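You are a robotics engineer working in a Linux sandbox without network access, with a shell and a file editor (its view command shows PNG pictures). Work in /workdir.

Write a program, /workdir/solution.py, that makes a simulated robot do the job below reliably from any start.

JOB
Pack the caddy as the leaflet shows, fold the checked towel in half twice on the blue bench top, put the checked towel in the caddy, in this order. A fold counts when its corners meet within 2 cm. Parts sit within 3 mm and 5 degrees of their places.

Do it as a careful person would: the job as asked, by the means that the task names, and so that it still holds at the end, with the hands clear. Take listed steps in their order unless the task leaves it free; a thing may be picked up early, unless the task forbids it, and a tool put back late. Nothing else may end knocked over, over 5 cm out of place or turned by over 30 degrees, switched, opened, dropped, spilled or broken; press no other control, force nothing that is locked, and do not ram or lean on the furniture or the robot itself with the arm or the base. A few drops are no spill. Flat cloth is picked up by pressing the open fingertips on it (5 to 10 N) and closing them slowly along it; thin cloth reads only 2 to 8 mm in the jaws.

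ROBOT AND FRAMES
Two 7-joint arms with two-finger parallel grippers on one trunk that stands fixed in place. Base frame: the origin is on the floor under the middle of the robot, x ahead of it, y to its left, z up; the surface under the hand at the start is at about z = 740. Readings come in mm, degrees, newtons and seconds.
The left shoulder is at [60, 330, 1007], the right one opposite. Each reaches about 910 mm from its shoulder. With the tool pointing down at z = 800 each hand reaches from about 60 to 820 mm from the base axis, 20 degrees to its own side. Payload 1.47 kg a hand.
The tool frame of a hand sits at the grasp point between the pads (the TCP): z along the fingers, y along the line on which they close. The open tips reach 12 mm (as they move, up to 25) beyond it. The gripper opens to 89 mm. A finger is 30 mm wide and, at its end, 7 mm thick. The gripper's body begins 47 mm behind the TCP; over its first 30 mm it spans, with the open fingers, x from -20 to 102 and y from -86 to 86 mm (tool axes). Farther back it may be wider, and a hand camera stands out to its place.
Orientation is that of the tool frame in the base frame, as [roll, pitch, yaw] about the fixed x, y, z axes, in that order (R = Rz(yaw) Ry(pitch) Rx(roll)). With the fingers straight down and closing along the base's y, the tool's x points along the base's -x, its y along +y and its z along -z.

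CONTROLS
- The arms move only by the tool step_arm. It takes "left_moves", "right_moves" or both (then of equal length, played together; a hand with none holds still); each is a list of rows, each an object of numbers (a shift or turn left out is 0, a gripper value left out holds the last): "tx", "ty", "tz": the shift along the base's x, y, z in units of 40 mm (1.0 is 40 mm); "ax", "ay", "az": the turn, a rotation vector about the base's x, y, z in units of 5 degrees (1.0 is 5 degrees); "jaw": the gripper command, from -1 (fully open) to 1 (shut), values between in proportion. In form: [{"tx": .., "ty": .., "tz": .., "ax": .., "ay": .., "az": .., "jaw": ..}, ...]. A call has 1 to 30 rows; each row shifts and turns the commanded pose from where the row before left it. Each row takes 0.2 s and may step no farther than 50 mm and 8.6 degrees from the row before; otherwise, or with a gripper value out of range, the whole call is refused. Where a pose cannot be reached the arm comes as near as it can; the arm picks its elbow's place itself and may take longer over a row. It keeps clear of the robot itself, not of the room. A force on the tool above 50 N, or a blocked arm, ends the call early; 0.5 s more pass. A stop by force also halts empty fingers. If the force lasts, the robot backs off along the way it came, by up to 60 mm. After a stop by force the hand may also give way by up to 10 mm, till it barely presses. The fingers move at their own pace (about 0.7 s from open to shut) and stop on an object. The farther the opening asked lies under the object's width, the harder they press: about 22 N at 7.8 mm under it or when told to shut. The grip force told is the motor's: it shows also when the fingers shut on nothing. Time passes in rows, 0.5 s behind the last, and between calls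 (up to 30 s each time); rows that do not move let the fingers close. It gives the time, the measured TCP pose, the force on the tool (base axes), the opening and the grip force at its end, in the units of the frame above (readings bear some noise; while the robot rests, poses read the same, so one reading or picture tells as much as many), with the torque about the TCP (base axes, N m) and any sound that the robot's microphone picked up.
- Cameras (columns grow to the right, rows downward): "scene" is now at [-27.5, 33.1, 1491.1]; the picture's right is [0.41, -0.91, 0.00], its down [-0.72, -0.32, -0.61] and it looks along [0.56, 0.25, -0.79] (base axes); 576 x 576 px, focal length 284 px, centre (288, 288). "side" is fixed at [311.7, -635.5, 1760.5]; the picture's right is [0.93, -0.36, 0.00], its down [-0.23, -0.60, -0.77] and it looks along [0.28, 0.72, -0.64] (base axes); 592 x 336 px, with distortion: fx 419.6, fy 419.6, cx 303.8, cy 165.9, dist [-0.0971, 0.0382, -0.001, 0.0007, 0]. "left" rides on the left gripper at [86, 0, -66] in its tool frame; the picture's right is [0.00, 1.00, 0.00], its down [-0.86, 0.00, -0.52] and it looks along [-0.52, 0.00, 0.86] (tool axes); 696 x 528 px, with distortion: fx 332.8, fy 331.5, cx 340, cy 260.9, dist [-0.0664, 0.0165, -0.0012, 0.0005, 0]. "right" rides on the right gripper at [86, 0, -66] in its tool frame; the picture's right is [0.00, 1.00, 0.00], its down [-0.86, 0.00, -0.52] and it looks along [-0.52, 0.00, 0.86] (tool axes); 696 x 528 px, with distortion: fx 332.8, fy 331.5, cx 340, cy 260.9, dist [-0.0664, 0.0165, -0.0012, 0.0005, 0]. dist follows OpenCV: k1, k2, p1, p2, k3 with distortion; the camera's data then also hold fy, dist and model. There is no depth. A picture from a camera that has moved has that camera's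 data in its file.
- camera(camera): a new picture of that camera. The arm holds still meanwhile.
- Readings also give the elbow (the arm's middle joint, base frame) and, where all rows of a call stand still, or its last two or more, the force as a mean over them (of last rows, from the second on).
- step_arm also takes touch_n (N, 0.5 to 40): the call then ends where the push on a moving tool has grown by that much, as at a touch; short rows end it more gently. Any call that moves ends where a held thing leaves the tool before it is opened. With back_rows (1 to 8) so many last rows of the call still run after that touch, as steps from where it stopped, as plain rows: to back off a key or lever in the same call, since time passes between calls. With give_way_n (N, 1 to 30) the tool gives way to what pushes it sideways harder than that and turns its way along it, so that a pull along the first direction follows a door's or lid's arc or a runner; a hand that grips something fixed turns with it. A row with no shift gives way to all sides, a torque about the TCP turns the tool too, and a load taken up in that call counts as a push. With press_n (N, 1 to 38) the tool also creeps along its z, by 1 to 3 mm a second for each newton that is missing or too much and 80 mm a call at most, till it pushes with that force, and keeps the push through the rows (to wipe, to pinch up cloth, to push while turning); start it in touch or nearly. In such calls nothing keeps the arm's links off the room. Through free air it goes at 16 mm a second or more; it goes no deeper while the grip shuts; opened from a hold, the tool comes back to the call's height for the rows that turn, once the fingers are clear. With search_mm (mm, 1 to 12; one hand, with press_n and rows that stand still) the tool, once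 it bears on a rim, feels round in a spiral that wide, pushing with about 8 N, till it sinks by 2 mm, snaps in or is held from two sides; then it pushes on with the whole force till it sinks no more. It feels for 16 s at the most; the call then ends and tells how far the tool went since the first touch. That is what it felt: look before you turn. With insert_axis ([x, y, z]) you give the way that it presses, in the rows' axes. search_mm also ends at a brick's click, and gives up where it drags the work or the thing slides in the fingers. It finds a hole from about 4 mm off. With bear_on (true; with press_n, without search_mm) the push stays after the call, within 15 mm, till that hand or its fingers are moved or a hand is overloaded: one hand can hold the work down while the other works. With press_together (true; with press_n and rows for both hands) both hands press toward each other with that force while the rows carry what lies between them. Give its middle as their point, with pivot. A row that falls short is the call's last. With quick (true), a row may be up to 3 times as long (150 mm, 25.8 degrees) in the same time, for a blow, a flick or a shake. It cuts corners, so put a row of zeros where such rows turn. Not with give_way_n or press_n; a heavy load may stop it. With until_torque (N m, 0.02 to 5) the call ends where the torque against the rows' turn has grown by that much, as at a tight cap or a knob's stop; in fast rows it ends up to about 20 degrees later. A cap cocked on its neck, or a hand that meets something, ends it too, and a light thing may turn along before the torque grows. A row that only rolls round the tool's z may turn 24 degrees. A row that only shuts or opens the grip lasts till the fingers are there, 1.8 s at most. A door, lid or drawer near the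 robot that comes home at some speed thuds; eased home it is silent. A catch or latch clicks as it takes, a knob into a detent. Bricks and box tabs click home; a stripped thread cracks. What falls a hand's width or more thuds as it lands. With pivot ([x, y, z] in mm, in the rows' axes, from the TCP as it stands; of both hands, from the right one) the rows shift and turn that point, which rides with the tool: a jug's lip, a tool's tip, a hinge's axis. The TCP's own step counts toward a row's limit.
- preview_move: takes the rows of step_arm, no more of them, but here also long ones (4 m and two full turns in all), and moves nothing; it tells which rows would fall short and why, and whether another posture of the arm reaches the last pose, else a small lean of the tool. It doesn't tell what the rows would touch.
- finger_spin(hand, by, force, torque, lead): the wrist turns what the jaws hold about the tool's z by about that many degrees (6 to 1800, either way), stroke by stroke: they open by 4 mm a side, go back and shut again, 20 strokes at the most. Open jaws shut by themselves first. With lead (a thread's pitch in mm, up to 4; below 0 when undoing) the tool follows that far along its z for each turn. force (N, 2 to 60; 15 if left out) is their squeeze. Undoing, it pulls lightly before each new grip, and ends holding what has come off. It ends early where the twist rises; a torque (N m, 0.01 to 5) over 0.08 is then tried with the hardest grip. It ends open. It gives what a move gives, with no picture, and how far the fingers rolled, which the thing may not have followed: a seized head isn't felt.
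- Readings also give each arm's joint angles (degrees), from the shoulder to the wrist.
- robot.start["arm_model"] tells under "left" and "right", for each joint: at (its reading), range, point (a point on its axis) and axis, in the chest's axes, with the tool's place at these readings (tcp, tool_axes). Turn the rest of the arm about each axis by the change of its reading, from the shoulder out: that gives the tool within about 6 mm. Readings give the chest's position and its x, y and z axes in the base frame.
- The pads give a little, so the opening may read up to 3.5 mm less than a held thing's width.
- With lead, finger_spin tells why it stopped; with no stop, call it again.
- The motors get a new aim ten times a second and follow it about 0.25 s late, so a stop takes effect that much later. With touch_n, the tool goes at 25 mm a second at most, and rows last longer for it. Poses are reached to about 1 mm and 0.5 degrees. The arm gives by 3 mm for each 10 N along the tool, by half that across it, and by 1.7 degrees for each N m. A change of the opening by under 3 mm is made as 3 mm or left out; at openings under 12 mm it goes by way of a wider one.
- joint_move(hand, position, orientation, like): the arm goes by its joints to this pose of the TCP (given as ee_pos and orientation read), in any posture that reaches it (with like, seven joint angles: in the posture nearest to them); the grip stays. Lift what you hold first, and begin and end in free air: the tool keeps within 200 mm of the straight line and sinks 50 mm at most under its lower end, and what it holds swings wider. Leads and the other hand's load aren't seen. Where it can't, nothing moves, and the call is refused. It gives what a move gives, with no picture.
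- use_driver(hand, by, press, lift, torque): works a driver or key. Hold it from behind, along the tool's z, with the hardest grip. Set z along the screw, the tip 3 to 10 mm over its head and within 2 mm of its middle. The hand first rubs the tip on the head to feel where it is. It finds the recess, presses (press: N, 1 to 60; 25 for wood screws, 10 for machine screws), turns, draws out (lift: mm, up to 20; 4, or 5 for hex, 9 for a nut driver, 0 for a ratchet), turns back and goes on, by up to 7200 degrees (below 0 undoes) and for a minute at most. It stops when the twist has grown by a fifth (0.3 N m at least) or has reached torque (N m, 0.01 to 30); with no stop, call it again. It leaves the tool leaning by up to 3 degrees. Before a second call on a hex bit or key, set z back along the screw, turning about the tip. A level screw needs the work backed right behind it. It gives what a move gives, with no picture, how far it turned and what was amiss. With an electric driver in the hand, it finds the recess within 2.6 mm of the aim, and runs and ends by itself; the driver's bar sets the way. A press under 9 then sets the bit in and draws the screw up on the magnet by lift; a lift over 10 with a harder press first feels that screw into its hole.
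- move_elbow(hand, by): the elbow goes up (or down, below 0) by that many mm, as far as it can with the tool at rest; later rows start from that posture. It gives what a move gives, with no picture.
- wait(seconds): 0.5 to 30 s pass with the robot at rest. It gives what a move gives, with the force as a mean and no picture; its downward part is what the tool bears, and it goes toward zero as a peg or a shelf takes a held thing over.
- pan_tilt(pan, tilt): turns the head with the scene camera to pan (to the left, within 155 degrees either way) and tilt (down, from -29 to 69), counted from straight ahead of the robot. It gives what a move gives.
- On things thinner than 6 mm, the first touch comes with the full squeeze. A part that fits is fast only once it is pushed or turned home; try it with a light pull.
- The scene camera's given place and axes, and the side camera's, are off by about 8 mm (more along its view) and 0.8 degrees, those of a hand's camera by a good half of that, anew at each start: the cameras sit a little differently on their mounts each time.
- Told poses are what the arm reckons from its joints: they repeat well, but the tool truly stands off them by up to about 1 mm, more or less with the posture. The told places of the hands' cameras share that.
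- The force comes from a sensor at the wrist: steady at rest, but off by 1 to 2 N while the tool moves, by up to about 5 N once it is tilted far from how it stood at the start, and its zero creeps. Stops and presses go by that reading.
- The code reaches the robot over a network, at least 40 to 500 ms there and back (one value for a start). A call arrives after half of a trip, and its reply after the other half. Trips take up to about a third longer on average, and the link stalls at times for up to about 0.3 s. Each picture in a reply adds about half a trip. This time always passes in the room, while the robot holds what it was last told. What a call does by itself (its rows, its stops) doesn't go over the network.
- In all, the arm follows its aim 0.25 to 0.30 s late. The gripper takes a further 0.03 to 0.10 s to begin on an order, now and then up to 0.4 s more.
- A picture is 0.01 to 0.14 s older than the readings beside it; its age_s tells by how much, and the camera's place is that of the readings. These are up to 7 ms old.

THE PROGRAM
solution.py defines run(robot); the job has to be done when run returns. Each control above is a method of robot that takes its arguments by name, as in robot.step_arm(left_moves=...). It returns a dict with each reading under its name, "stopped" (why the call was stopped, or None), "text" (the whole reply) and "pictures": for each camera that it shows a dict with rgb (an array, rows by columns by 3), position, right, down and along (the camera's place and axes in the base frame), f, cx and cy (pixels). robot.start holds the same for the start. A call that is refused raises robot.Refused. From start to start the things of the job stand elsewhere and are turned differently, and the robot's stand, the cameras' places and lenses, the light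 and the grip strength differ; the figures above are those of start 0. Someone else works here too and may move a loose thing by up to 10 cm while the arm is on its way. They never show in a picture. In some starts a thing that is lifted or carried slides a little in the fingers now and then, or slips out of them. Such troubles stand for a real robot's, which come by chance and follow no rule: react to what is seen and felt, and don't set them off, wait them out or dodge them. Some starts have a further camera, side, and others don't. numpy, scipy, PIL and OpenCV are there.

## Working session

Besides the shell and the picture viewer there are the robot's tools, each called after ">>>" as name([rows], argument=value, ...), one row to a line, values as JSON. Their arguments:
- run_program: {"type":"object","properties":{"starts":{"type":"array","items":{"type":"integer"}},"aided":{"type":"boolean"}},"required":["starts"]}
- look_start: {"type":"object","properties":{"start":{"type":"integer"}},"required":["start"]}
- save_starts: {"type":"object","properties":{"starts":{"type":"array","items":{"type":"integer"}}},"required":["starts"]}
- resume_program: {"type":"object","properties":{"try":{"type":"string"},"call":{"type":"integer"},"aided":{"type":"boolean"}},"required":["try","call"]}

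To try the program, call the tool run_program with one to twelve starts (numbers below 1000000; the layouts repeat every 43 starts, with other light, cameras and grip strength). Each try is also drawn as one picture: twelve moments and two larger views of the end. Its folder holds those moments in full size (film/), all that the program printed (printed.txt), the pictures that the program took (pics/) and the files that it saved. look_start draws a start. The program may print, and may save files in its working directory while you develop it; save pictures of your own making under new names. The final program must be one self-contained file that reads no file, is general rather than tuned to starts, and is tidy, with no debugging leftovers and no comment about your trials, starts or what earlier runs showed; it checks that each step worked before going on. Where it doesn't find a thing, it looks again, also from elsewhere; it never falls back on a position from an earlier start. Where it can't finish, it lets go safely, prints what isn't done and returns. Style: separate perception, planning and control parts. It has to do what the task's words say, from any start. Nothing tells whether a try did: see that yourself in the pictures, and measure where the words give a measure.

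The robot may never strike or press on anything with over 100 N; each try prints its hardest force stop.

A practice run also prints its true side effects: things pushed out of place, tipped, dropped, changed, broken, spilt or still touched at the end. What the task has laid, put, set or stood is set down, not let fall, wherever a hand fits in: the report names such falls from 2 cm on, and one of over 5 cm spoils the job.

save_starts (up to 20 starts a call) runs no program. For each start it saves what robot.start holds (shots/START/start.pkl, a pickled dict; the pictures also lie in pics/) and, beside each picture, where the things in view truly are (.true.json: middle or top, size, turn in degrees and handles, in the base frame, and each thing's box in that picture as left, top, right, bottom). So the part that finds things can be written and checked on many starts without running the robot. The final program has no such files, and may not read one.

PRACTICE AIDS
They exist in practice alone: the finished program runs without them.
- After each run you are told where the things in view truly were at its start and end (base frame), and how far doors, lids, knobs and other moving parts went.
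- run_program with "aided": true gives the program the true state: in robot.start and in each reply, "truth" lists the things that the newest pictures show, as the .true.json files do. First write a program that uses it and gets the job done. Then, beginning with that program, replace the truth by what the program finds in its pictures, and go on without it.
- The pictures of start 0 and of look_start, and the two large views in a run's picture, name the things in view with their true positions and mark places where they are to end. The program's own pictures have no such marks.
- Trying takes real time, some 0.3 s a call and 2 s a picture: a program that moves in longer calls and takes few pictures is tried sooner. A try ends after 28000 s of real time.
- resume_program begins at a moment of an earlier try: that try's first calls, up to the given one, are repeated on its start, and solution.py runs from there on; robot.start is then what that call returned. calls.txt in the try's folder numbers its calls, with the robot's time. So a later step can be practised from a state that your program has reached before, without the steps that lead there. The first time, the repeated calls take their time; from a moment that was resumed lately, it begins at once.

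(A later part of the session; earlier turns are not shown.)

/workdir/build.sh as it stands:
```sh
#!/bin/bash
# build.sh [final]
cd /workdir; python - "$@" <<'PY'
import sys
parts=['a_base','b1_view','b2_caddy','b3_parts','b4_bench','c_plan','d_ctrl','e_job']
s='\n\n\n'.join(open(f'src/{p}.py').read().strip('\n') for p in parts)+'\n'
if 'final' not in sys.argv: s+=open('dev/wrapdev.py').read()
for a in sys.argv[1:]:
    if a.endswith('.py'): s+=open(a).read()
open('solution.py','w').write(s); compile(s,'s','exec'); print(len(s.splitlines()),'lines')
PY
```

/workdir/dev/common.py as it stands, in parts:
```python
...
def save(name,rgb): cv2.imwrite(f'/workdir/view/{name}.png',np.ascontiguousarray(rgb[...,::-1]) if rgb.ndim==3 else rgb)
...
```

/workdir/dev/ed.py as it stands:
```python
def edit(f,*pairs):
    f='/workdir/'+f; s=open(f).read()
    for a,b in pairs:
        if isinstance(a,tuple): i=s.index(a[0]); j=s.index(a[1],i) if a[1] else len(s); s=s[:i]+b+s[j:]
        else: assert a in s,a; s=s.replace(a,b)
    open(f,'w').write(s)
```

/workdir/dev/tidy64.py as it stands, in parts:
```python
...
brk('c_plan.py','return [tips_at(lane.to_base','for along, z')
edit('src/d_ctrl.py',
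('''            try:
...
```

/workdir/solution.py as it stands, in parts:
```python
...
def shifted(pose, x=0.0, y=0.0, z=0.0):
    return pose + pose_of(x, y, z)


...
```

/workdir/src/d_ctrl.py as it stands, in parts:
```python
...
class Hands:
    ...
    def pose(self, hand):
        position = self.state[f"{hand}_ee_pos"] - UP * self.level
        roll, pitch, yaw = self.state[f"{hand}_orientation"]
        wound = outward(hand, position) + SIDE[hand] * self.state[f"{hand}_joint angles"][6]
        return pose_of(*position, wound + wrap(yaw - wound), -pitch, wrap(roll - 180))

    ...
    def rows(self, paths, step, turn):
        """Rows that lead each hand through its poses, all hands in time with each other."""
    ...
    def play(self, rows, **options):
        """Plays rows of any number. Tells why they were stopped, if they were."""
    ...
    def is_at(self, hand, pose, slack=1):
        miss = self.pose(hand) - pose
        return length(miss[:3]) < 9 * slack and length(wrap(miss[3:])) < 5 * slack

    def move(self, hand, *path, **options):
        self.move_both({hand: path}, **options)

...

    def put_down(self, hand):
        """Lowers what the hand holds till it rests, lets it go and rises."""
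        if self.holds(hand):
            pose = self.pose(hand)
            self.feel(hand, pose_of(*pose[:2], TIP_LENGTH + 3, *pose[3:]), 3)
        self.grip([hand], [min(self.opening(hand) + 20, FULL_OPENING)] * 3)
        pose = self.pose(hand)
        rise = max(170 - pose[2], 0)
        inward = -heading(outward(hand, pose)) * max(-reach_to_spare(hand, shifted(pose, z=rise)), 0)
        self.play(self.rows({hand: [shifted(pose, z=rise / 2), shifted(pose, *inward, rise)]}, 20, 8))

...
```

View /workdir/view/end066.png

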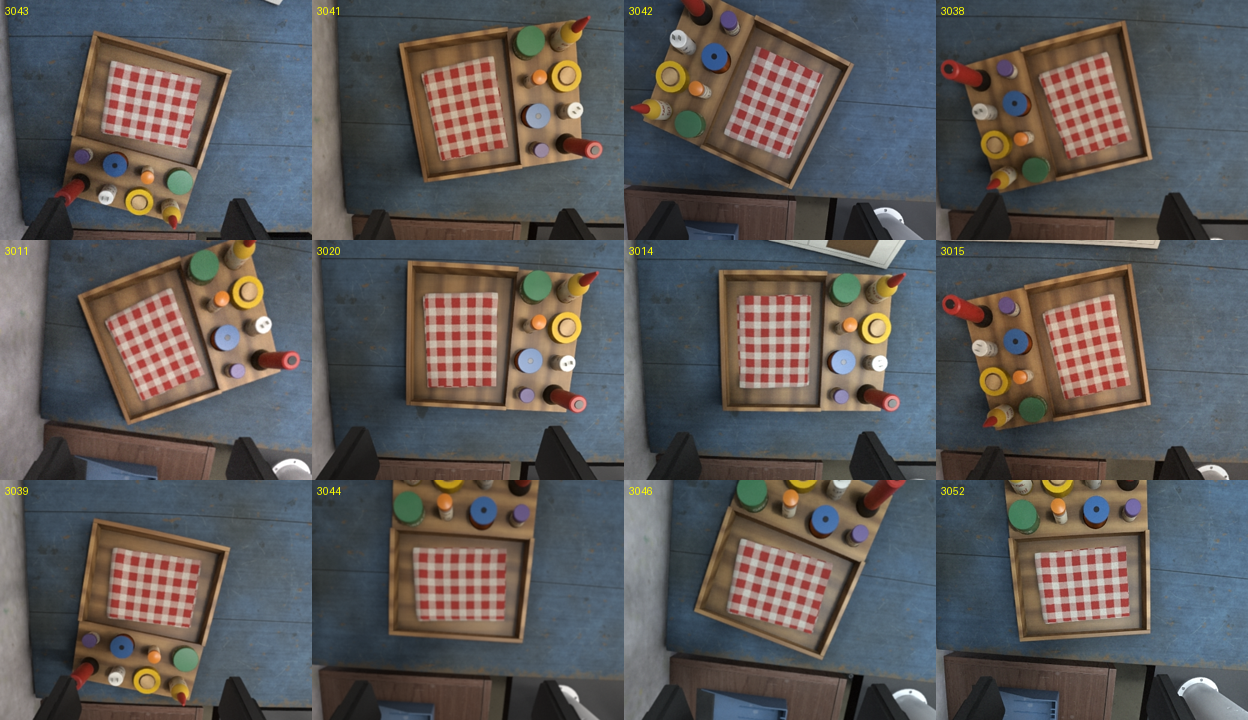

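>>> run_program(starts=[4044,4049,4050,4065,4066,4068,4079,4081,4082,4075,4073,4070], aided=false)

```text
start 4044: the program ran to its end; ended at 424 s after 195 calls; force stops 0; side effects: none; picture: runs/067_start4044/film.png
truly, at the start (base frame, mm): wooden caddy middle [444.0, 643.0, 861.0], turned -17.0 degrees; oil bottle middle [493.0, -27.0, 890.0], turned 8.0 degrees; tape roll middle [714.0, 364.0, 844.0], turned 64.0 degrees; round capacitor middle [653.0, 227.0, 869.0], turned 60.0 degrees; pocket torch middle [590.0, 213.0, 890.0], turned 75.0 degrees; grease tin middle [616.0, 305.0, 858.0], turned -60.0 degrees; solder tube middle [727.0, -40.0, 872.0], turned -88.0 degrees; copper wire reel middle [593.0, 395.0, 860.0], turned 174.0 degrees; fuse tube middle [816.0, -104.0, 862.0], turned 29.0 degrees; checked towel middle [385.0, 205.0, 836.0], its own corners [[232.0, 37.0, 836.0], [511.0, 19.0, 836.0], [529.0, 373.0, 836.0], [261.0, 393.0, 836.0]], 100% lying open; blue bench top top [635.0, 395.0, 835.0], turned -90.0 degrees; caddy top [427.0, 588.0, 843.0], turned -17.0 degrees; caddy leaflet middle [747.0, 672.0, 968.0], turned -85.0 degrees
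truly, at the end (base frame, mm): wooden caddy middle [442.0, 641.0, 861.0], turned -18.0 degrees; oil bottle middle [391.0, 790.0, 898.0], turned 67.0 degrees; tape roll middle [452.0, 770.0, 874.0], turned 149.0 degrees; round capacitor middle [511.0, 752.0, 877.0], turned 95.0 degrees; pocket torch middle [570.0, 732.0, 898.0], turned 147.0 degrees; grease tin middle [373.0, 731.0, 866.0], turned -5.0 degrees; solder tube middle [433.0, 712.0, 880.0], turned -11.0 degrees; copper wire reel middle [492.0, 693.0, 868.0], turned 157.0 degrees; fuse tube middle [551.0, 675.0, 870.0], turned 95.0 degrees; checked towel middle [427.0, 581.0, 846.0], its own corners [[485.0, 495.0, 849.0], [486.0, 494.0, 847.0], [499.0, 498.0, 846.0], [499.0, 498.0, 844.0]], 27% lying open; blue bench top top [635.0, 395.0, 835.0], turned -90.0 degrees; caddy top [425.0, 586.0, 843.0], turned -18.0 degrees; open fan base middle [590.0, -490.0, 775.0], turned -90.0 degrees
The job is done.

start 4049: the program ran to its end; ended at 465 s after 191 calls; force stops 0; side effects: none; picture: runs/067_start4049/film.png
truly, at the start (base frame, mm): wooden caddy middle [384.0, 682.0, 861.0], turned 72.0 degrees; oil bottle middle [629.0, 453.0, 890.0], turned 165.0 degrees; tape roll middle [638.0, 109.0, 844.0], turned 176.0 degrees; round capacitor middle [580.0, 183.0, 869.0], turned 38.0 degrees; pocket torch middle [550.0, 437.0, 890.0], turned -97.0 degrees; grease tin middle [615.0, 363.0, 858.0], turned -43.0 degrees; solder tube middle [527.0, 46.0, 872.0], turned 68.0 degrees; copper wire reel middle [700.0, 381.0, 860.0], turned -7.0 degrees; fuse tube middle [719.0, 281.0, 862.0], turned -109.0 degrees; checked towel middle [364.0, 260.0, 836.0], its own corners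 [[223.0, 82.0, 836.0], [502.0, 82.0, 836.0], [497.0, 437.0, 836.0], [228.0, 439.0, 836.0]], 100% lying open; blue bench top top [585.0, 445.0, 835.0], turned -90.0 degrees; caddy top [439.0, 664.0, 843.0], turned 72.0 degrees; open fan base middle [540.0, -440.0, 775.0], turned -90.0 degrees
truly, at the end (base frame, mm): wooden caddy middle [382.0, 675.0, 861.0], turned 74.0 degrees; oil bottle middle [234.0, 621.0, 898.0], turned -149.0 degrees; tape roll middle [252.0, 681.0, 874.0], turned -105.0 degrees; round capacitor middle [270.0, 741.0, 877.0], turned 167.0 degrees; pocket torch middle [288.0, 800.0, 898.0], turned -44.0 degrees; grease tin middle [294.0, 603.0, 866.0], turned 93.0 degrees; solder tube middle [311.0, 663.0, 880.0], turned 112.0 degrees; copper wire reel middle [329.0, 724.0, 868.0], turned 65.0 degrees; fuse tube middle [346.0, 783.0, 870.0], turned -87.0 degrees; checked towel middle [433.0, 652.0, 846.0], its own corners [[349.0, 587.0, 848.0], [347.0, 587.0, 846.0], [350.0, 584.0, 846.0], [351.0, 584.0, 844.0]], 27% lying open; blue bench top top [585.0, 445.0, 835.0], turned -90.0 degrees; caddy top [437.0, 658.0, 843.0], turned 74.0 degrees; open fan base middle [540.0, -440.0, 775.0], turned -90.0 degrees
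The job is done.

start 4050: the program ran to its end; ended at 472 s after 204 calls; force stops 0; side effects: none; picture: runs/067_start4050/film.png
truly, at the start (base frame, mm): wooden caddy middle [517.0, 629.0, 861.0], turned -90.0 degrees; oil bottle middle [744.0, 200.0, 890.0], turned -100.0 degrees; tape roll middle [710.0, 301.0, 844.0], turned -160.0 degrees; round capacitor middle [703.0, -3.0, 869.0], turned 128.0 degrees; pocket torch middle [581.0, 413.0, 890.0], turned -80.0 degrees; grease tin middle [709.0, 100.0, 858.0], turned -99.0 degrees; solder tube middle [497.0, -86.0, 872.0], turned 64.0 degrees; copper wire reel middle [636.0, 161.0, 860.0], turned 106.0 degrees; fuse tube middle [684.0, 227.0, 862.0], turned -74.0 degrees; checked towel middle [446.0, 152.0, 836.0], its own corners [[304.0, -25.0, 836.0], [583.0, -26.0, 836.0], [580.0, 328.0, 836.0], [310.0, 332.0, 836.0]], 100% lying open; blue bench top top [685.0, 395.0, 835.0], turned -90.0 degrees; caddy top [459.0, 629.0, 843.0], turned -90.0 degrees; run capacitor middle [581.0, -278.0, 749.0], turned -82.0 degrees
truly, at the end (base frame, mm): wooden caddy middle [516.0, 630.0, 861.0], turned -90.0 degrees; oil bottle middle [643.0, 723.0, 898.0], turned -42.0 degrees; tape roll middle [642.0, 658.0, 874.0], turned 152.0 degrees; round capacitor middle [642.0, 597.0, 877.0], turned 100.0 degrees; pocket torch middle [642.0, 535.0, 898.0], turned -69.0 degrees; grease tin middle [582.0, 724.0, 866.0], turned -102.0 degrees; solder tube middle [581.0, 659.0, 880.0], turned 99.0 degrees; copper wire reel middle [582.0, 598.0, 868.0], turned -100.0 degrees; fuse tube middle [581.0, 535.0, 870.0], turned -24.0 degrees; checked towel middle [458.0, 623.0, 847.0], its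 own corners [[392.0, 539.0, 849.0], [391.0, 538.0, 847.0], [397.0, 538.0, 845.0], [400.0, 534.0, 844.0]], 26% lying open; blue bench top top [685.0, 395.0, 835.0], turned -90.0 degrees; caddy top [458.0, 630.0, 843.0], turned -90.0 degrees
Packing the oil bottle: the left hand did not get to its pose.
The job is done.

start 4065: the program ran to its end; ended at 450 s after 213 calls; force stops 0; side effects: none; picture: runs/067_start4065/film.png
truly, at the start (base frame, mm): wooden caddy middle [376.0, 649.0, 861.0], turned -94.0 degrees; oil bottle middle [622.0, 153.0, 890.0], turned -142.0 degrees; tape roll middle [575.0, 289.0, 844.0], turned 74.0 degrees; round capacitor middle [537.0, 118.0, 869.0], turned 81.0 degrees; pocket torch middle [605.0, 471.0, 890.0], turned -59.0 degrees; grease tin middle [507.0, 457.0, 858.0], turned -98.0 degrees; solder tube middle [657.0, 67.0, 872.0], turned -138.0 degrees; copper wire reel middle [628.0, 373.0, 860.0], turned 175.0 degrees; fuse tube middle [409.0, 42.0, 862.0], turned 58.0 degrees; checked towel middle [359.0, 264.0, 836.0], its own corners [[215.0, 88.0, 836.0], [494.0, 84.0, 836.0], [490.0, 439.0, 836.0], [225.0, 445.0, 836.0]], 98% lying open; blue bench top top [585.0, 445.0, 835.0], turned -90.0 degrees; caddy top [319.0, 653.0, 843.0], turned -94.0 degrees; open fan base middle [540.0, -440.0, 775.0], turned -90.0 degrees; run capacitor middle [480.0, -228.0, 749.0], turned -82.0 degrees
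truly, at the end (base frame, mm): wooden caddy middle [376.0, 649.0, 861.0], turned -94.0 degrees; oil bottle middle [509.0, 735.0, 898.0], turned -72.0 degrees; tape roll middle [505.0, 671.0, 874.0], turned 157.0 degrees; round capacitor middle [500.0, 609.0, 877.0], turned 158.0 degrees; pocket torch middle [496.0, 547.0, 898.0], turned -48.0 degrees; grease tin middle [447.0, 739.0, 866.0], turned -137.0 degrees; solder tube middle [443.0, 675.0, 880.0], turned -122.0 degrees; copper wire reel middle [439.0, 613.0, 868.0], turned 66.0 degrees; fuse tube middle [436.0, 551.0, 870.0], turned 128.0 degrees; checked towel middle [316.0, 646.0, 846.0], its own corners [[252.0, 562.0, 849.0], [250.0, 561.0, 847.0], [251.0, 560.0, 846.0], [253.0, 561.0, 844.0]], 26% lying open; blue bench top top [585.0, 445.0, 835.0], turned -90.0 degrees; caddy top [319.0, 653.0, 843.0], turned -94.0 degrees; open fan base middle [540.0, -440.0, 775.0], turned -90.0 degrees
Packing the wire reel: stopped in row 11 (left hand): the held thing left the tool; the commanded pose is now the measured one.
The job is done.

start 4066: the program ran to its end; ended at 390 s after 177 calls; force stops 0; side effects: none; picture: runs/067_start4066/film.png
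truly, at the start (base frame, mm): wooden caddy middle [387.0, 586.0, 861.0], turned -106.0 degrees; oil bottle middle [744.0, -13.0, 890.0], turned 66.0 degrees; tape roll middle [687.0, 62.0, 844.0], turned -34.0 degrees; round capacitor middle [573.0, 227.0, 869.0], turned -159.0 degrees; pocket torch middle [516.0, 358.0, 890.0], turned -11.0 degrees; grease tin middle [688.0, 333.0, 858.0], turned -13.0 degrees; solder tube middle [363.0, -54.0, 872.0], turned 119.0 degrees; copper wire reel middle [536.0, 55.0, 860.0], turned 53.0 degrees; fuse tube middle [522.0, -56.0, 862.0], turned 87.0 degrees; checked towel middle [361.0, 145.0, 836.0], its own corners [[221.0, -34.0, 836.0], [500.0, -32.0, 836.0], [494.0, 322.0, 836.0], [224.0, 323.0, 836.0]], 99% lying open; blue bench top top [585.0, 345.0, 835.0], turned -90.0 degrees; caddy top [331.0, 602.0, 843.0], turned -106.0 degrees
truly, at the end (base frame, mm): wooden caddy middle [387.0, 586.0, 861.0], turned -106.0 degrees; oil bottle middle [534.0, 640.0, 898.0], turned 126.0 degrees; tape roll middle [517.0, 579.0, 874.0], turned -2.0 degrees; round capacitor middle [500.0, 520.0, 877.0], turned -114.0 degrees; pocket torch middle [482.0, 460.0, 898.0], turned 3.0 degrees; grease tin middle [476.0, 658.0, 866.0], turned -65.0 degrees; solder tube middle [457.0, 597.0, 880.0], turned 154.0 degrees; copper wire reel middle [441.0, 537.0, 868.0], turned -159.0 degrees; fuse tube middle [423.0, 477.0, 870.0], turned 149.0 degrees; checked towel middle [310.0, 60.0, 839.0], its own corners [[223.0, 126.0, 841.0], [223.0, 128.0, 839.0], [229.0, 126.0, 838.0], [230.0, 125.0, 836.0]], 27% lying open; blue bench top top [585.0, 345.0, 835.0], turned -90.0 degrees; caddy top [331.0, 602.0, 843.0], turned -106.0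 degrees; open fan base middle [540.0, -540.0, 775.0], turned -90.0 degrees; run capacitor middle [480.0, -328.0, 749.0], turned -82.0 degrees
Giving up: stopped in row 2 (left hand): the held thing left the tool; the commanded pose is now the measured one.
Not done: putting the towel in the caddy.

start 4068: the program ran to its end; ended at 490 s after 216 calls; force stops 0; side effects: none; picture: runs/067_start4068/film.png
truly, at the start (base frame, mm): wooden caddy middle [456.0, 590.0, 861.0], turned -98.0 degrees; oil bottle middle [766.0, 364.0, 890.0], turned -19.0 degrees; tape roll middle [731.0, 264.0, 844.0], turned -66.0 degrees; round capacitor middle [474.0, -65.0, 869.0], turned 176.0 degrees; pocket torch middle [583.0, 328.0, 890.0], turned -7.0 degrees; grease tin middle [699.0, 389.0, 858.0], turned -90.0 degrees; solder tube middle [625.0, 61.0, 872.0], turned -33.0 degrees; copper wire reel middle [580.0, 400.0, 860.0], turned 87.0 degrees; fuse tube middle [620.0, 171.0, 862.0], turned 58.0 degrees; checked towel middle [411.0, 195.0, 836.0], its own corners [[271.0, 16.0, 836.0], [550.0, 18.0, 836.0], [544.0, 372.0, 836.0], [274.0, 373.0, 836.0]], 99% lying open; blue bench top top [635.0, 395.0, 835.0], turned -90.0 degrees; caddy top [399.0, 598.0, 843.0], turned -98.0 degrees; caddy leaflet middle [789.0, 673.0, 968.0], turned -99.0 degrees
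truly, at the end (base frame, mm): wooden caddy middle [456.0, 590.0, 861.0], turned -98.0 degrees; oil bottle middle [595.0, 665.0, 898.0], turned -1.0 degrees; tape roll middle [586.0, 602.0, 874.0], turned 51.0 degrees; round capacitor middle [577.0, 540.0, 877.0], turned -98.0 degrees; pocket torch middle [567.0, 480.0, 898.0], turned 9.0 degrees; grease tin middle [535.0, 675.0, 866.0], turned -140.0 degrees; solder tube middle [524.0, 611.0, 880.0], turned -17.0 degrees; copper wire reel middle [516.0, 550.0, 868.0], turned -46.0 degrees; fuse tube middle [508.0, 488.0, 870.0], turned 103.0 degrees; checked towel middle [397.0, 591.0, 846.0], its own corners [[323.0, 514.0, 848.0], [320.0, 514.0, 846.0], [324.0, 512.0, 845.0], [326.0, 511.0, 844.0]], 27% lying open; blue bench top top [635.0, 395.0, 835.0], turned -90.0 degrees; caddy top [399.0, 598.0, 843.0], turned -98.0 degrees
Packing the tape roll: stopped in row 10 (left hand): the held thing left the tool; the commanded pose is now the measured one.
The job is done.

start 4079: the program ran to its end; ended at 506 s after 199 calls; force stops 0; side effects: none; picture: runs/067_start4079/film.png
truly, at the start (base frame, mm): wooden caddy middle [405.0, 585.0, 861.0], turned -174.0 degrees; oil bottle middle [542.0, -95.0, 890.0], turned 41.0 degrees; tape roll middle [614.0, 93.0, 844.0], turned 148.0 degrees; round capacitor middle [524.0, 101.0, 869.0], turned -78.0 degrees; pocket torch middle [543.0, 330.0, 890.0], turned 131.0 degrees; grease tin middle [566.0, 227.0, 858.0], turned 127.0 degrees; solder tube middle [486.0, -43.0, 872.0], turned -10.0 degrees; copper wire reel middle [664.0, 257.0, 860.0], turned 114.0 degrees; fuse tube middle [681.0, -9.0, 862.0], turned 46.0 degrees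; checked towel middle [361.0, 195.0, 836.0], its own corners [[221.0, 17.0, 836.0], [500.0, 18.0, 836.0], [494.0, 372.0, 836.0], [224.0, 374.0, 836.0]], 99% lying open; blue bench top top [585.0, 395.0, 835.0], turned -90.0 degrees; caddy top [398.0, 643.0, 843.0], turned -174.0 degrees; caddy leaflet middle [719.0, 589.0, 968.0], turned -98.0 degrees
truly, at the end (base frame, mm): wooden caddy middle [405.0, 585.0, 861.0], turned -174.0 degrees; oil bottle middle [512.0, 470.0, 898.0], turned 99.0 degrees; tape roll middle [449.0, 464.0, 874.0], turned -170.0 degrees; round capacitor middle [387.0, 457.0, 877.0], turned -10.0 degrees; pocket torch middle [326.0, 449.0, 898.0], turned 167.0 degrees; grease tin middle [505.0, 531.0, 866.0], turned 33.0 degrees; solder tube middle [441.0, 524.0, 880.0], turned 48.0 degrees; copper wire reel middle [380.0, 518.0, 868.0], turned 170.0 degrees; fuse tube middle [318.0, 510.0, 870.0], turned 50.0 degrees; checked towel middle [391.0, 643.0, 846.0], its own corners [[298.0, 692.0, 849.0], [297.0, 695.0, 847.0], [296.0, 696.0, 845.0], [295.0, 694.0, 844.0]], 27% lying open; blue bench top top [585.0, 395.0, 835.0], turned -90.0 degrees; caddy top [398.0, 643.0, 843.0], turned -174.0 degrees; open fan base middle [540.0, -490.0, 775.0], turned -90.0 degrees
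The job is done.

start 4081: the program ran to its end; ended at 510 s after 210 calls; force stops 0; side effects: none; picture: runs/067_start4081/film.png
truly, at the start (base frame, mm): wooden caddy middle [355.0, 568.0, 861.0], turned -10.0 degrees; oil bottle middle [367.0, -110.0, 890.0], turned 168.0 degrees; tape roll middle [642.0, 209.0, 844.0], turned 98.0 degrees; round capacitor middle [656.0, 112.0, 869.0], turned 103.0 degrees; pocket torch middle [541.0, 316.0, 890.0], turned -77.0 degrees; grease tin middle [529.0, 199.0, 858.0], turned -9.0 degrees; solder tube middle [551.0, -120.0, 872.0], turned -174.0 degrees; copper wire reel middle [666.0, 327.0, 860.0], turned -143.0 degrees; fuse tube middle [646.0, -69.0, 862.0], turned 45.0 degrees; checked towel middle [338.0, 132.0, 836.0], its own corners [[206.0, -53.0, 836.0], [485.0, -39.0, 836.0], [462.0, 315.0, 836.0], [193.0, 304.0, 836.0]], 100% lying open; blue bench top top [585.0, 345.0, 835.0], turned -90.0 degrees; caddy top [345.0, 511.0, 843.0], turned -10.0 degrees; caddy leaflet middle [669.0, 627.0, 968.0], turned -103.0 degrees
truly, at the end (base frame, mm): wooden caddy middle [355.0, 569.0, 861.0], turned -10.0 degrees; oil bottle middle [285.0, 709.0, 898.0], turned -107.0 degrees; tape roll middle [347.0, 698.0, 874.0], turned 172.0 degrees; round capacitor middle [408.0, 688.0, 877.0], turned -100.0 degrees; pocket torch middle [469.0, 676.0, 898.0], turned -37.0 degrees; grease tin middle [273.0, 648.0, 866.0], turned 66.0 degrees; solder tube middle [337.0, 639.0, 880.0], turned -64.0 degrees; copper wire reel middle [398.0, 628.0, 868.0], turned -81.0 degrees; fuse tube middle [458.0, 617.0, 870.0], turned 115.0 degrees; checked towel middle [340.0, 516.0, 846.0], its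 own corners [[262.0, 588.0, 849.0], [261.0, 590.0, 847.0], [260.0, 587.0, 846.0], [260.0, 586.0, 844.0]], 26% lying open; blue bench top top [585.0, 345.0, 835.0], turned -90.0 degrees; caddy top [345.0, 511.0, 843.0], turned -10.0 degrees; open fan base middle [540.0, -540.0, 775.0], turned -90.0 degrees; run capacitor middle [480.0, -328.0, 749.0], turned -82.0 degrees
Packing the capacitor: stopped in row 4 (left hand): the held thing left the tool; the commanded pose is now the measured one.
The job is done.

start 4082: the program ran to its end; ended at 488 s after 208 calls; force stops 0; side effects: none; picture: runs/067_start4082/film.png
truly, at the start (base frame, mm): wooden caddy middle [416.0, 641.0, 861.0], turned -15.0 degrees; oil bottle middle [414.0, -104.0, 890.0], turned -77.0 degrees; tape roll middle [729.0, 289.0, 844.0], turned -168.0 degrees; round capacitor middle [684.0, 90.0, 869.0], turned 12.0 degrees; pocket torch middle [693.0, 165.0, 890.0], turned 63.0 degrees; grease tin middle [522.0, 381.0, 858.0], turned 80.0 degrees; solder tube middle [611.0, -6.0, 872.0], turned 8.0 degrees; copper wire reel middle [536.0, -54.0, 860.0], turned -179.0 degrees; fuse tube middle [524.0, 45.0, 862.0], turned 78.0 degrees; checked towel middle [331.0, 139.0, 836.0], its own corners [[180.0, -31.0, 836.0], [459.0, -46.0, 836.0], [474.0, 308.0, 836.0], [205.0, 326.0, 836.0]], 99% lying open; blue bench top top [585.0, 345.0, 835.0], turned -90.0 degrees; caddy top [401.0, 585.0, 843.0], turned -15.0 degrees; caddy leaflet middle [740.0, 639.0, 968.0], turned -95.0 degrees; open fan base middle [540.0, -540.0, 775.0], turned -90.0 degrees; run capacitor middle [481.0, -328.0, 749.0], turned -82.0 degrees
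truly, at the end (base frame, mm): wooden caddy middle [416.0, 641.0, 861.0], turned -15.0 degrees; oil bottle middle [358.0, 788.0, 898.0], turned -16.0 degrees; tape roll middle [420.0, 771.0, 874.0], turned -114.0 degrees; round capacitor middle [479.0, 755.0, 877.0], turned 59.0 degrees; pocket torch middle [539.0, 740.0, 898.0], turned 119.0 degrees; grease tin middle [342.0, 729.0, 866.0], turned 133.0 degrees; solder tube middle [404.0, 712.0, 880.0], turned 103.0 degrees; copper wire reel middle [464.0, 696.0, 868.0], turned 172.0 degrees; fuse tube middle [524.0, 680.0, 870.0], turned 146.0 degrees; checked towel middle [404.0, 579.0, 846.0], its own corners [[470.0, 497.0, 849.0], [473.0, 497.0, 847.0], [478.0, 500.0, 846.0], [478.0, 501.0, 844.0]], 27% lying open; blue bench top top [585.0, 345.0, 835.0], turned -90.0 degrees; caddy top [401.0, 585.0, 843.0], turned -15.0 degrees; open fan base middle [540.0, -540.0, 775.0], turned -90.0 degrees; run capacitor middle [481.0, -328.0, 749.0], turned -82.0 degrees
Packing the wire reel: stopped in row 26 (left hand): the held thing left the tool; the commanded pose is now the measured one.
The job is done.

start 4075: the program ran to its end; ended at 537 s after 241 calls; force stops 0; side effects: none; picture: runs/067_start4075/film.png
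truly, at the start (base frame, mm): wooden caddy middle [496.0, 670.0, 861.0], turned 76.0 degrees; oil bottle middle [435.0, 460.0, 890.0], turned -73.0 degrees; tape roll middle [653.0, 224.0, 844.0], turned -108.0 degrees; round capacitor middle [722.0, 49.0, 869.0], turned 127.0 degrees; pocket torch middle [586.0, 457.0, 890.0], turned -32.0 degrees; grease tin middle [653.0, 336.0, 858.0], turned 79.0 degrees; solder tube middle [657.0, 73.0, 872.0], turned -40.0 degrees; copper wire reel middle [806.0, 133.0, 860.0], turned -126.0 degrees; fuse tube middle [680.0, -75.0, 862.0], turned 43.0 degrees; checked towel middle [454.0, 149.0, 836.0], its own corners [[334.0, -44.0, 836.0], [611.0, -12.0, 836.0], [566.0, 340.0, 836.0], [298.0, 312.0, 836.0]], 100% lying open; blue bench top top [685.0, 395.0, 835.0], turned -90.0 degrees; caddy top [552.0, 656.0, 843.0], turned 76.0 degrees
truly, at the end (base frame, mm): wooden caddy middle [489.0, 671.0, 861.0], turned 75.0 degrees; oil bottle middle [345.0, 612.0, 898.0], turned -50.0 degrees; tape roll middle [361.0, 675.0, 874.0], turned -54.0 degrees; round capacitor middle [376.0, 734.0, 877.0], turned 83.0 degrees; pocket torch middle [391.0, 795.0, 898.0], turned 146.0 degrees; grease tin middle [402.0, 598.0, 866.0], turned -133.0 degrees; solder tube middle [418.0, 659.0, 880.0], turned -5.0 degrees; copper wire reel middle [434.0, 719.0, 868.0], turned -36.0 degrees; fuse tube middle [450.0, 779.0, 870.0], turned -173.0 degrees; checked towel middle [541.0, 652.0, 846.0], its own corners [[464.0, 581.0, 849.0], [462.0, 582.0, 847.0], [462.0, 580.0, 845.0], [464.0, 579.0, 844.0]], 26% lying open; blue bench top top [685.0, 395.0, 835.0], turned -90.0 degrees; caddy top [545.0, 657.0, 843.0], turned 75.0 degrees
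Packing the torch: stopped in row 8 (left hand): the held thing left the tool; the commanded pose is now the measured one.
Packing the capacitor: stopped in row 10 (left hand): the held thing left the tool; the commanded pose is now the measured one.
The job is done.

start 4073: the program ran to its end; ended at 397 s after 188 calls; force stops 0; side effects: none; picture: runs/067_start4073/film.png
truly, at the start (base frame, mm): wooden caddy middle [477.0, 626.0, 861.0], turned -169.0 degrees; oil bottle middle [629.0, -99.0, 890.0], turned 72.0 degrees; tape roll middle [630.0, 109.0, 844.0], turned -89.0 degrees; round capacitor middle [792.0, 205.0, 869.0], turned -20.0 degrees; pocket torch middle [601.0, 386.0, 890.0], turned 90.0 degrees; grease tin middle [687.0, 359.0, 858.0], turned 103.0 degrees; solder tube middle [700.0, 156.0, 872.0], turned 108.0 degrees; copper wire reel middle [594.0, 283.0, 860.0], turned -52.0 degrees; fuse tube middle [756.0, 296.0, 862.0], turned 9.0 degrees; checked towel middle [403.0, 225.0, 836.0], its own corners [[254.0, 54.0, 836.0], [533.0, 41.0, 836.0], [544.0, 395.0, 836.0], [275.0, 410.0, 836.0]], 100% lying open; blue bench top top [635.0, 395.0, 835.0], turned -90.0 degrees; caddy top [466.0, 683.0, 843.0], turned -169.0 degrees; run capacitor middle [531.0, -278.0, 749.0], turned -82.0 degrees; open fan base middle [590.0, -490.0, 775.0], turned -90.0 degrees
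truly, at the end (base frame, mm): wooden caddy middle [477.0, 626.0, 861.0], turned -169.0 degrees; oil bottle middle [594.0, 521.0, 898.0], turned 129.0 degrees; tape roll middle [530.0, 509.0, 874.0], turned -47.0 degrees; round capacitor middle [470.0, 495.0, 877.0], turned 141.0 degrees; pocket torch middle [409.0, 485.0, 898.0], turned 108.0 degrees; grease tin middle [582.0, 579.0, 866.0], turned 66.0 degrees; solder tube middle [518.0, 568.0, 880.0], turned 140.0 degrees; copper wire reel middle [457.0, 556.0, 868.0], turned 13.0 degrees; fuse tube middle [397.0, 545.0, 870.0], turned -16.0 degrees; checked towel middle [458.0, 681.0, 847.0], its own corners [[362.0, 727.0, 849.0], [361.0, 729.0, 847.0], [361.0, 725.0, 845.0], [360.0, 724.0, 844.0]], 27% lying open; blue bench top top [635.0, 395.0, 835.0], turned -90.0 degrees; caddy top [466.0, 683.0, 843.0], turned -169.0 degrees; open fan base middle [590.0, -490.0, 775.0], turned -90.0 degrees
The job is done.

start 4070: the program ran to its end; ended at 468 s after 194 calls; force stops 0; side effects: none; picture: runs/067_start4070/film.png
truly, at the start (base frame, mm): wooden caddy middle [450.0, 768.0, 861.0], turned 16.0 degrees; oil bottle middle [562.0, 64.0, 890.0], turned 10.0 degrees; tape roll middle [727.0, 357.0, 844.0], turned -135.0 degrees; round capacitor middle [834.0, 382.0, 869.0], turned -100.0 degrees; pocket torch middle [587.0, 545.0, 890.0], turned -90.0 degrees; grease tin middle [637.0, 466.0, 858.0], turned -18.0 degrees; solder tube middle [507.0, -10.0, 872.0], turned 52.0 degrees; copper wire reel middle [605.0, 352.0, 860.0], turned -172.0 degrees; fuse tube middle [667.0, 135.0, 862.0], turned 172.0 degrees; checked towel middle [384.0, 288.0, 836.0], its own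 corners [[251.0, 104.0, 836.0], [530.0, 117.0, 836.0], [508.0, 471.0, 836.0], [239.0, 461.0, 836.0]], 99% lying open; blue bench top top [635.0, 495.0, 835.0], turned -90.0 degrees; caddy top [466.0, 712.0, 843.0], turned 16.0 degrees
truly, at the end (base frame, mm): wooden caddy middle [450.0, 768.0, 861.0], turned 16.0 degrees; oil bottle middle [326.0, 865.0, 898.0], turned 92.0 degrees; tape roll middle [387.0, 882.0, 874.0], turned -47.0 degrees; round capacitor middle [447.0, 899.0, 877.0], turned -65.0 degrees; pocket torch middle [506.0, 915.0, 898.0], turned -55.0 degrees; grease tin middle [342.0, 806.0, 866.0], turned 48.0 degrees; solder tube middle [404.0, 822.0, 880.0], turned -176.0 degrees; copper wire reel middle [464.0, 840.0, 868.0], turned -152.0 degrees; fuse tube middle [523.0, 857.0, 870.0], turned -121.0 degrees; checked towel middle [458.0, 708.0, 846.0], its own corners [[359.0, 745.0, 849.0], [357.0, 747.0, 847.0], [357.0, 743.0, 845.0], [357.0, 742.0, 844.0]], 27% lying open; blue bench top top [635.0, 495.0, 835.0], turned -90.0 degrees; caddy top [466.0, 712.0, 843.0], turned 16.0 degrees; rubber foot middle [545.0, -619.0, 764.0], turned 90.0 degrees
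The job is done.
```

```bash
cd /workdir; tail -24 runs/067_start4066/calls.txt | tr '\n' ';'; echo; echo; tail -34 runs/067_start4073/calls.txt | tr '\n' ';'; echo; ls runs/067_start4066/film | tail -3; python - <<'EOF'
from PIL import Image
import glob
a=Image.open(sorted(glob.glob('/workdir/runs/067_start4066/pics/*left*.png'))[-1]).convert('RGB').resize((520,394))
b=Image.open(sorted(glob.glob('/workdir/runs/067_start4066/film/*.png'))[-1]).convert('RGB').resize((394,394))
W=Image.new('RGB',(914,394)); W.paste(a,(0,0)); W.paste(b,(520,0)); W.save('/workdir/view/a.png')
EOF
```

```text
154 325.8 s step_arm;155 329.8 s step_arm;156 332.9 s step_arm;157 333.1 s camera;158 336.2 s step_arm;159 339.8 s step_arm;160 341.5 s step_arm;161 345.3 s step_arm;162 350.8 s step_arm;163 352.4 s step_arm;164 355.1 s step_arm;165 360.1 s step_arm;166 363.2 s step_arm;167 363.4 s camera;168 367.8 s step_arm;169 368.0 s camera;170 373.7 s step_arm;171 376.6 s step_arm;172 382.4 s step_arm;173 383.6 s step_arm;174 385.1 s step_arm;175 387.1 s step_arm;176 389.2 s step_arm;177 390.1 s step_arm;

155 307.9 s step_arm;156 313.4 s step_arm;157 314.8 s step_arm;158 317.4 s step_arm;159 322.0 s step_arm;160 324.2 s step_arm;161 324.3 s camera;162 327.9 s step_arm;163 327.9 s camera;164 332.5 s step_arm;165 335.3 s step_arm;166 340.5 s step_arm;167 341.5 s step_arm;168 343.6 s step_arm;169 343.6 s camera;170 346.8 s step_arm;171 349.5 s step_arm;172 352.3 s step_arm;173 353.4 s step_arm;174 355.4 s step_arm;175 355.5 s camera;176 359.0 s step_arm;177 361.6 s step_arm;178 363.4 s step_arm;179 371.6 s step_arm;180 375.2 s step_arm;181 382.2 s step_arm;182 383.3 s step_arm;183 385.2 s step_arm;184 389.4 s step_arm;185 390.8 s step_arm;186 393.6 s step_arm;187 396.5 s step_arm;188 396.6 s camera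;
09_264s.png
10_330s.png
11_390s.png
```

View /workdir/view/a.png

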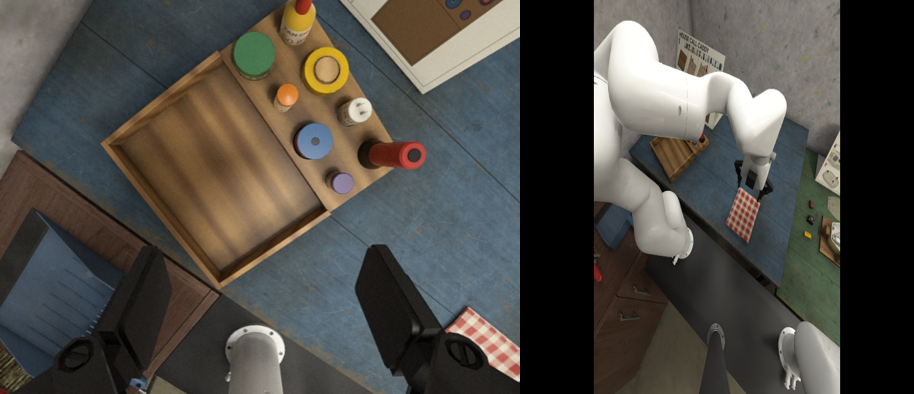

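```bash
cd /workdir; grep -n "def drag" -A17 src/e_job.py; grep -n "hands.slide" -B3 -A2 src/e_job.py | tail -8
```

```text
294:    def drag(self, plan):
295-        """Presses on a part and drags it, unless it turns out to be elsewhere than planned."""
296-        hands, kind = self.hands, plan.part.kind
297-        part = self.approach(plan.part, plan.press, kind.grip_radius)
298-        if part is None:
299-            return
300-        press = pressing_pose(part, *plan.press[3:])
301-        self.scene.note(kind)
302-        hands.move("left", shifted(press, z=15), step=15)
303-        if not hands.feel("left", shifted(press, z=-9), 1.5, step=2.5) or hands.pose("left")[2] > press[2] + 6:
304-            raise Trouble("the fingers did not come down on it")
305-        hands.slide("left", pose_of(*plan.shift), 3)
306-        hands.move("left", shifted(hands.pose("left"), z=45), step=10)
307-        self.last_seen[kind] = part.middle + plan.shift
308-
309-    def approach(self, part, pose, opening):
310-        """Hovers over the part and looks at it closely. Gives the part, if it is where it was thought to be."""
311-        scene, lookout, kind = self.scene, self.lookout, part.kind
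307-        self.last_seen[kind] = part.middle + plan.shift
--
528-        hands = self.hands
529-        self.lookout.go(tips_at(point, 17, azimuth), opening)
530-        hands.feel("left", tips_at(point, -14, azimuth), 2, step=2.5)
531:        hands.slide("left", pose_of(*shift, 0, turn), 5)
532-        hands.move("left", shifted(hands.pose("left"), z=50))
533-
```

```bash
cd /workdir/dev; cp ../solution.py solution_067.py; cat > fix68.py <<'EOF'
from ed import edit
edit('src/d_ctrl.py',('''    def put_down(self, hand):''','''    def lift_off(self, hand, rise, step):
        """Raises the fingertips from what they press on. The robot may take that for a slip and stop on the way."""
        above = shifted(self.pose(hand), z=rise)
        if self.play(self.rows({hand: [above]}, step, 8)) or not self.is_at(hand, above):
            self.move(hand, above, step=step)

    def put_down(self, hand):'''))
edit('src/e_job.py',
('''        hands.move("left", shifted(hands.pose("left"), z=45), step=10)''','''        hands.lift_off("left", 45, step=10)'''),
('''        hands.move("left", shifted(hands.pose("left"), z=50))''','''        hands.lift_off("left", 50, step=40)'''))
EOF
./py fix68.py; cd ..; ./build.sh; cat dev/lg.sh; sed -n 1,45p dev/wrapdev.py | cut -c1-170
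```

```text
2126 lines
#!/bin/bash
# lg.sh RUN 'start regex' N [occurrence]
awk -v pat="$2" -v N="$3" -v occ="${4:-1}" '$0~pat{c++} c>=occ{print; if(++n>=N) exit}' /workdir/runs/$1/log.txt | sed -E "s/ q \[.*\] E \[[^]]*\]//; s/^ +//; s/  +/ /g" | cut -c1-${W:-150}


# ---------------------------------------------------------------- development logging
import pickle, time, traceback, builtins
_f=open('log.txt','w'); LOG=[]; _H=[None]
def log(*a): builtins.print('%6.1f'%(_H[0].state['t'] if _H[0] else 0),*a,file=_f,flush=True)
def print(*a): log('PRINT',*a); builtins.print(*[str(x)[:160] for x in a])
def _r(x):
    if isinstance(x,Part): return '%s@%s%s'%(x.kind.name[:4],x.foot.round(1).tolist(),'' if x.lean<.5 else ' ax%s'%x.axis.round(2).tolist())
    if isinstance(x,Frame): return 'F(%.1f,%.1f,%.1f)'%(x.x,x.y,x.yaw)
    if isinstance(x,Cloth): return 'Cloth(%s,%s)'%(_r(x.frame),x.size.round().tolist())
    if isinstance(x,Transfer): return _r((x.part,x.grasp,x.spot,x.azimuth,x.lean))
    if isinstance(x,Drag): return _r((x.part,x.press,x.shift))
    if isinstance(x,Kind): return x.name
    if isinstance(x,np.ndarray): return str(x.round(1).tolist()) if x.size<9 else '[..]'
    if isinstance(x,(float,np.floating)): return '%.2f'%x
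    if isinstance(x,(tuple,list)): return '('+' '.join(_r(i) for i in x[:8])+')'
    if isinstance(x,(int,str,bool,np.bool_)) or x is None: return str(x)
    return '.'
_depth=[0]
def _trace(owner,name,args=True,quiet=False):
    f=getattr(owner,name) if owner else globals()[name]
    def g(*a,**k):
        if owner: log('>',name,_r(a[1:]) if args else '')
        _depth[0]+=quiet
        try: r=f(*a,**k)
        finally: _depth[0]-=quiet
        if r is not None and not _depth[0]: log('  ',name,_r(r) )
        return r
    setattr(owner,name,g) if owner else globals().__setitem__(name,g)
for n in ('fit_caddy','outline_caddy','find_leaflet','find_bench_corner','refine_part','find_held_part','pinch_offset','shows_all_round'): _trace(None,n,quiet=n=='refine_
_trace(Hands,'unwind')
_trace(None,'search_part',quiet=True); _trace(None,'search_askew',quiet=True)
for n in ('search_for','study','follow_parts','note_packed','measure_towel'): _trace(Lookout,n)
for n in ('transfer','drag','take','seat','set_down'): _trace(Packer,n)
for n in ('fold_once','pinch','push','fold_again','slide','put_in_caddy'): _trace(Folder,n)
_play=Hands.play
def play(self,rows,**o):
    _H[0]=self; r=_play(self,rows,**o); s=self.state
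    for h in rows: log('   .',h[0],len(rows[h]),*o.items(),self.pose(h).round(1).tolist(),'F',s[h+'_contact_force'],'w',s[h+'_grip_width'],s[h+'_gripper_force'],'q',np.ro
    return r
Hands.play=play
def picture(self,hand):
    r=self.robot.camera(camera=hand); p=dict(r['pictures'][hand]); p.pop('rgb')
    tag=[f.name for f in traceback.extract_stack() if f.name in('run','survey','calibrate','approach','seat','lift','transfer','search_for','study','pack_all','fold_once'
```

>>> run_program(starts=[4066,4050], aided=true)

```text
start 4066: the program ran to its end; ended at 461 s after 197 calls; force stops 0; side effects: none; picture: runs/068_start4066/film.png
truly, at the start (base frame, mm): wooden caddy middle [387.0, 586.0, 861.0], turned -106.0 degrees; oil bottle middle [744.0, -13.0, 890.0], turned 66.0 degrees; tape roll middle [687.0, 62.0, 844.0], turned -34.0 degrees; round capacitor middle [573.0, 227.0, 869.0], turned -159.0 degrees; pocket torch middle [516.0, 358.0, 890.0], turned -11.0 degrees; grease tin middle [688.0, 333.0, 858.0], turned -13.0 degrees; solder tube middle [363.0, -54.0, 872.0], turned 119.0 degrees; copper wire reel middle [536.0, 55.0, 860.0], turned 53.0 degrees; fuse tube middle [522.0, -56.0, 862.0], turned 87.0 degrees; checked towel middle [361.0, 145.0, 836.0], its own corners [[221.0, -34.0, 836.0], [500.0, -32.0, 836.0], [494.0, 322.0, 836.0], [224.0, 323.0, 836.0]], 99% lying open; blue bench top top [585.0, 345.0, 835.0], turned -90.0 degrees; caddy top [331.0, 602.0, 843.0], turned -106.0 degrees
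truly, at the end (base frame, mm): wooden caddy middle [383.0, 583.0, 861.0], turned -108.0 degrees; oil bottle middle [531.0, 634.0, 898.0], turned 125.0 degrees; tape roll middle [513.0, 573.0, 874.0], turned -4.0 degrees; round capacitor middle [493.0, 514.0, 877.0], turned -115.0 degrees; pocket torch middle [474.0, 455.0, 898.0], turned 6.0 degrees; grease tin middle [474.0, 652.0, 866.0], turned -66.0 degrees; solder tube middle [453.0, 592.0, 880.0], turned 143.0 degrees; copper wire reel middle [434.0, 533.0, 868.0], turned -158.0 degrees; fuse tube middle [416.0, 473.0, 870.0], turned 148.0 degrees; checked towel middle [324.0, 599.0, 846.0], its own corners [[242.0, 533.0, 849.0], [238.0, 532.0, 847.0], [241.0, 531.0, 846.0], [242.0, 531.0, 844.0]], 27% lying open; blue bench top top [585.0, 345.0, 835.0], turned -90.0 degrees; caddy top [328.0, 601.0, 843.0], turned -108.0 degrees; open fan base middle [540.0, -540.0, 775.0], turned -90.0 degrees; run capacitor middle [480.0, -328.0, 749.0], turned -82.0 degrees
The job is done.

start 4050: the program ran to its end; ended at 462 s after 193 calls; force stops 0; side effects: none; picture: runs/068_start4050/film.png
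truly, at the start (base frame, mm): wooden caddy middle [517.0, 629.0, 861.0], turned -90.0 degrees; oil bottle middle [744.0, 200.0, 890.0], turned -100.0 degrees; tape roll middle [710.0, 301.0, 844.0], turned -160.0 degrees; round capacitor middle [703.0, -3.0, 869.0], turned 128.0 degrees; pocket torch middle [581.0, 413.0, 890.0], turned -80.0 degrees; grease tin middle [709.0, 100.0, 858.0], turned -99.0 degrees; solder tube middle [497.0, -86.0, 872.0], turned 64.0 degrees; copper wire reel middle [636.0, 161.0, 860.0], turned 106.0 degrees; fuse tube middle [684.0, 227.0, 862.0], turned -74.0 degrees; checked towel middle [446.0, 152.0, 836.0], its own corners [[304.0, -25.0, 836.0], [583.0, -26.0, 836.0], [580.0, 328.0, 836.0], [310.0, 332.0, 836.0]], 100% lying open; blue bench top top [685.0, 395.0, 835.0], turned -90.0 degrees; caddy top [459.0, 629.0, 843.0], turned -90.0 degrees; run capacitor middle [581.0, -278.0, 749.0], turned -82.0 degrees
truly, at the end (base frame, mm): wooden caddy middle [514.0, 627.0, 861.0], turned -91.0 degrees; oil bottle middle [642.0, 719.0, 898.0], turned -40.0 degrees; tape roll middle [641.0, 655.0, 874.0], turned 152.0 degrees; round capacitor middle [640.0, 594.0, 877.0], turned 100.0 degrees; pocket torch middle [640.0, 531.0, 898.0], turned -70.0 degrees; grease tin middle [580.0, 721.0, 866.0], turned -103.0 degrees; solder tube middle [579.0, 656.0, 880.0], turned 99.0 degrees; copper wire reel middle [579.0, 594.0, 868.0], turned -101.0 degrees; fuse tube middle [578.0, 531.0, 870.0], turned -21.0 degrees; checked towel middle [456.0, 624.0, 846.0], its own corners [[390.0, 539.0, 848.0], [388.0, 538.0, 846.0], [394.0, 538.0, 845.0], [396.0, 536.0, 844.0]], 26% lying open; blue bench top top [685.0, 395.0, 835.0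], turned -90.0 degrees; caddy top [456.0, 628.0, 843.0], turned -91.0 degrees
The job is done.
```

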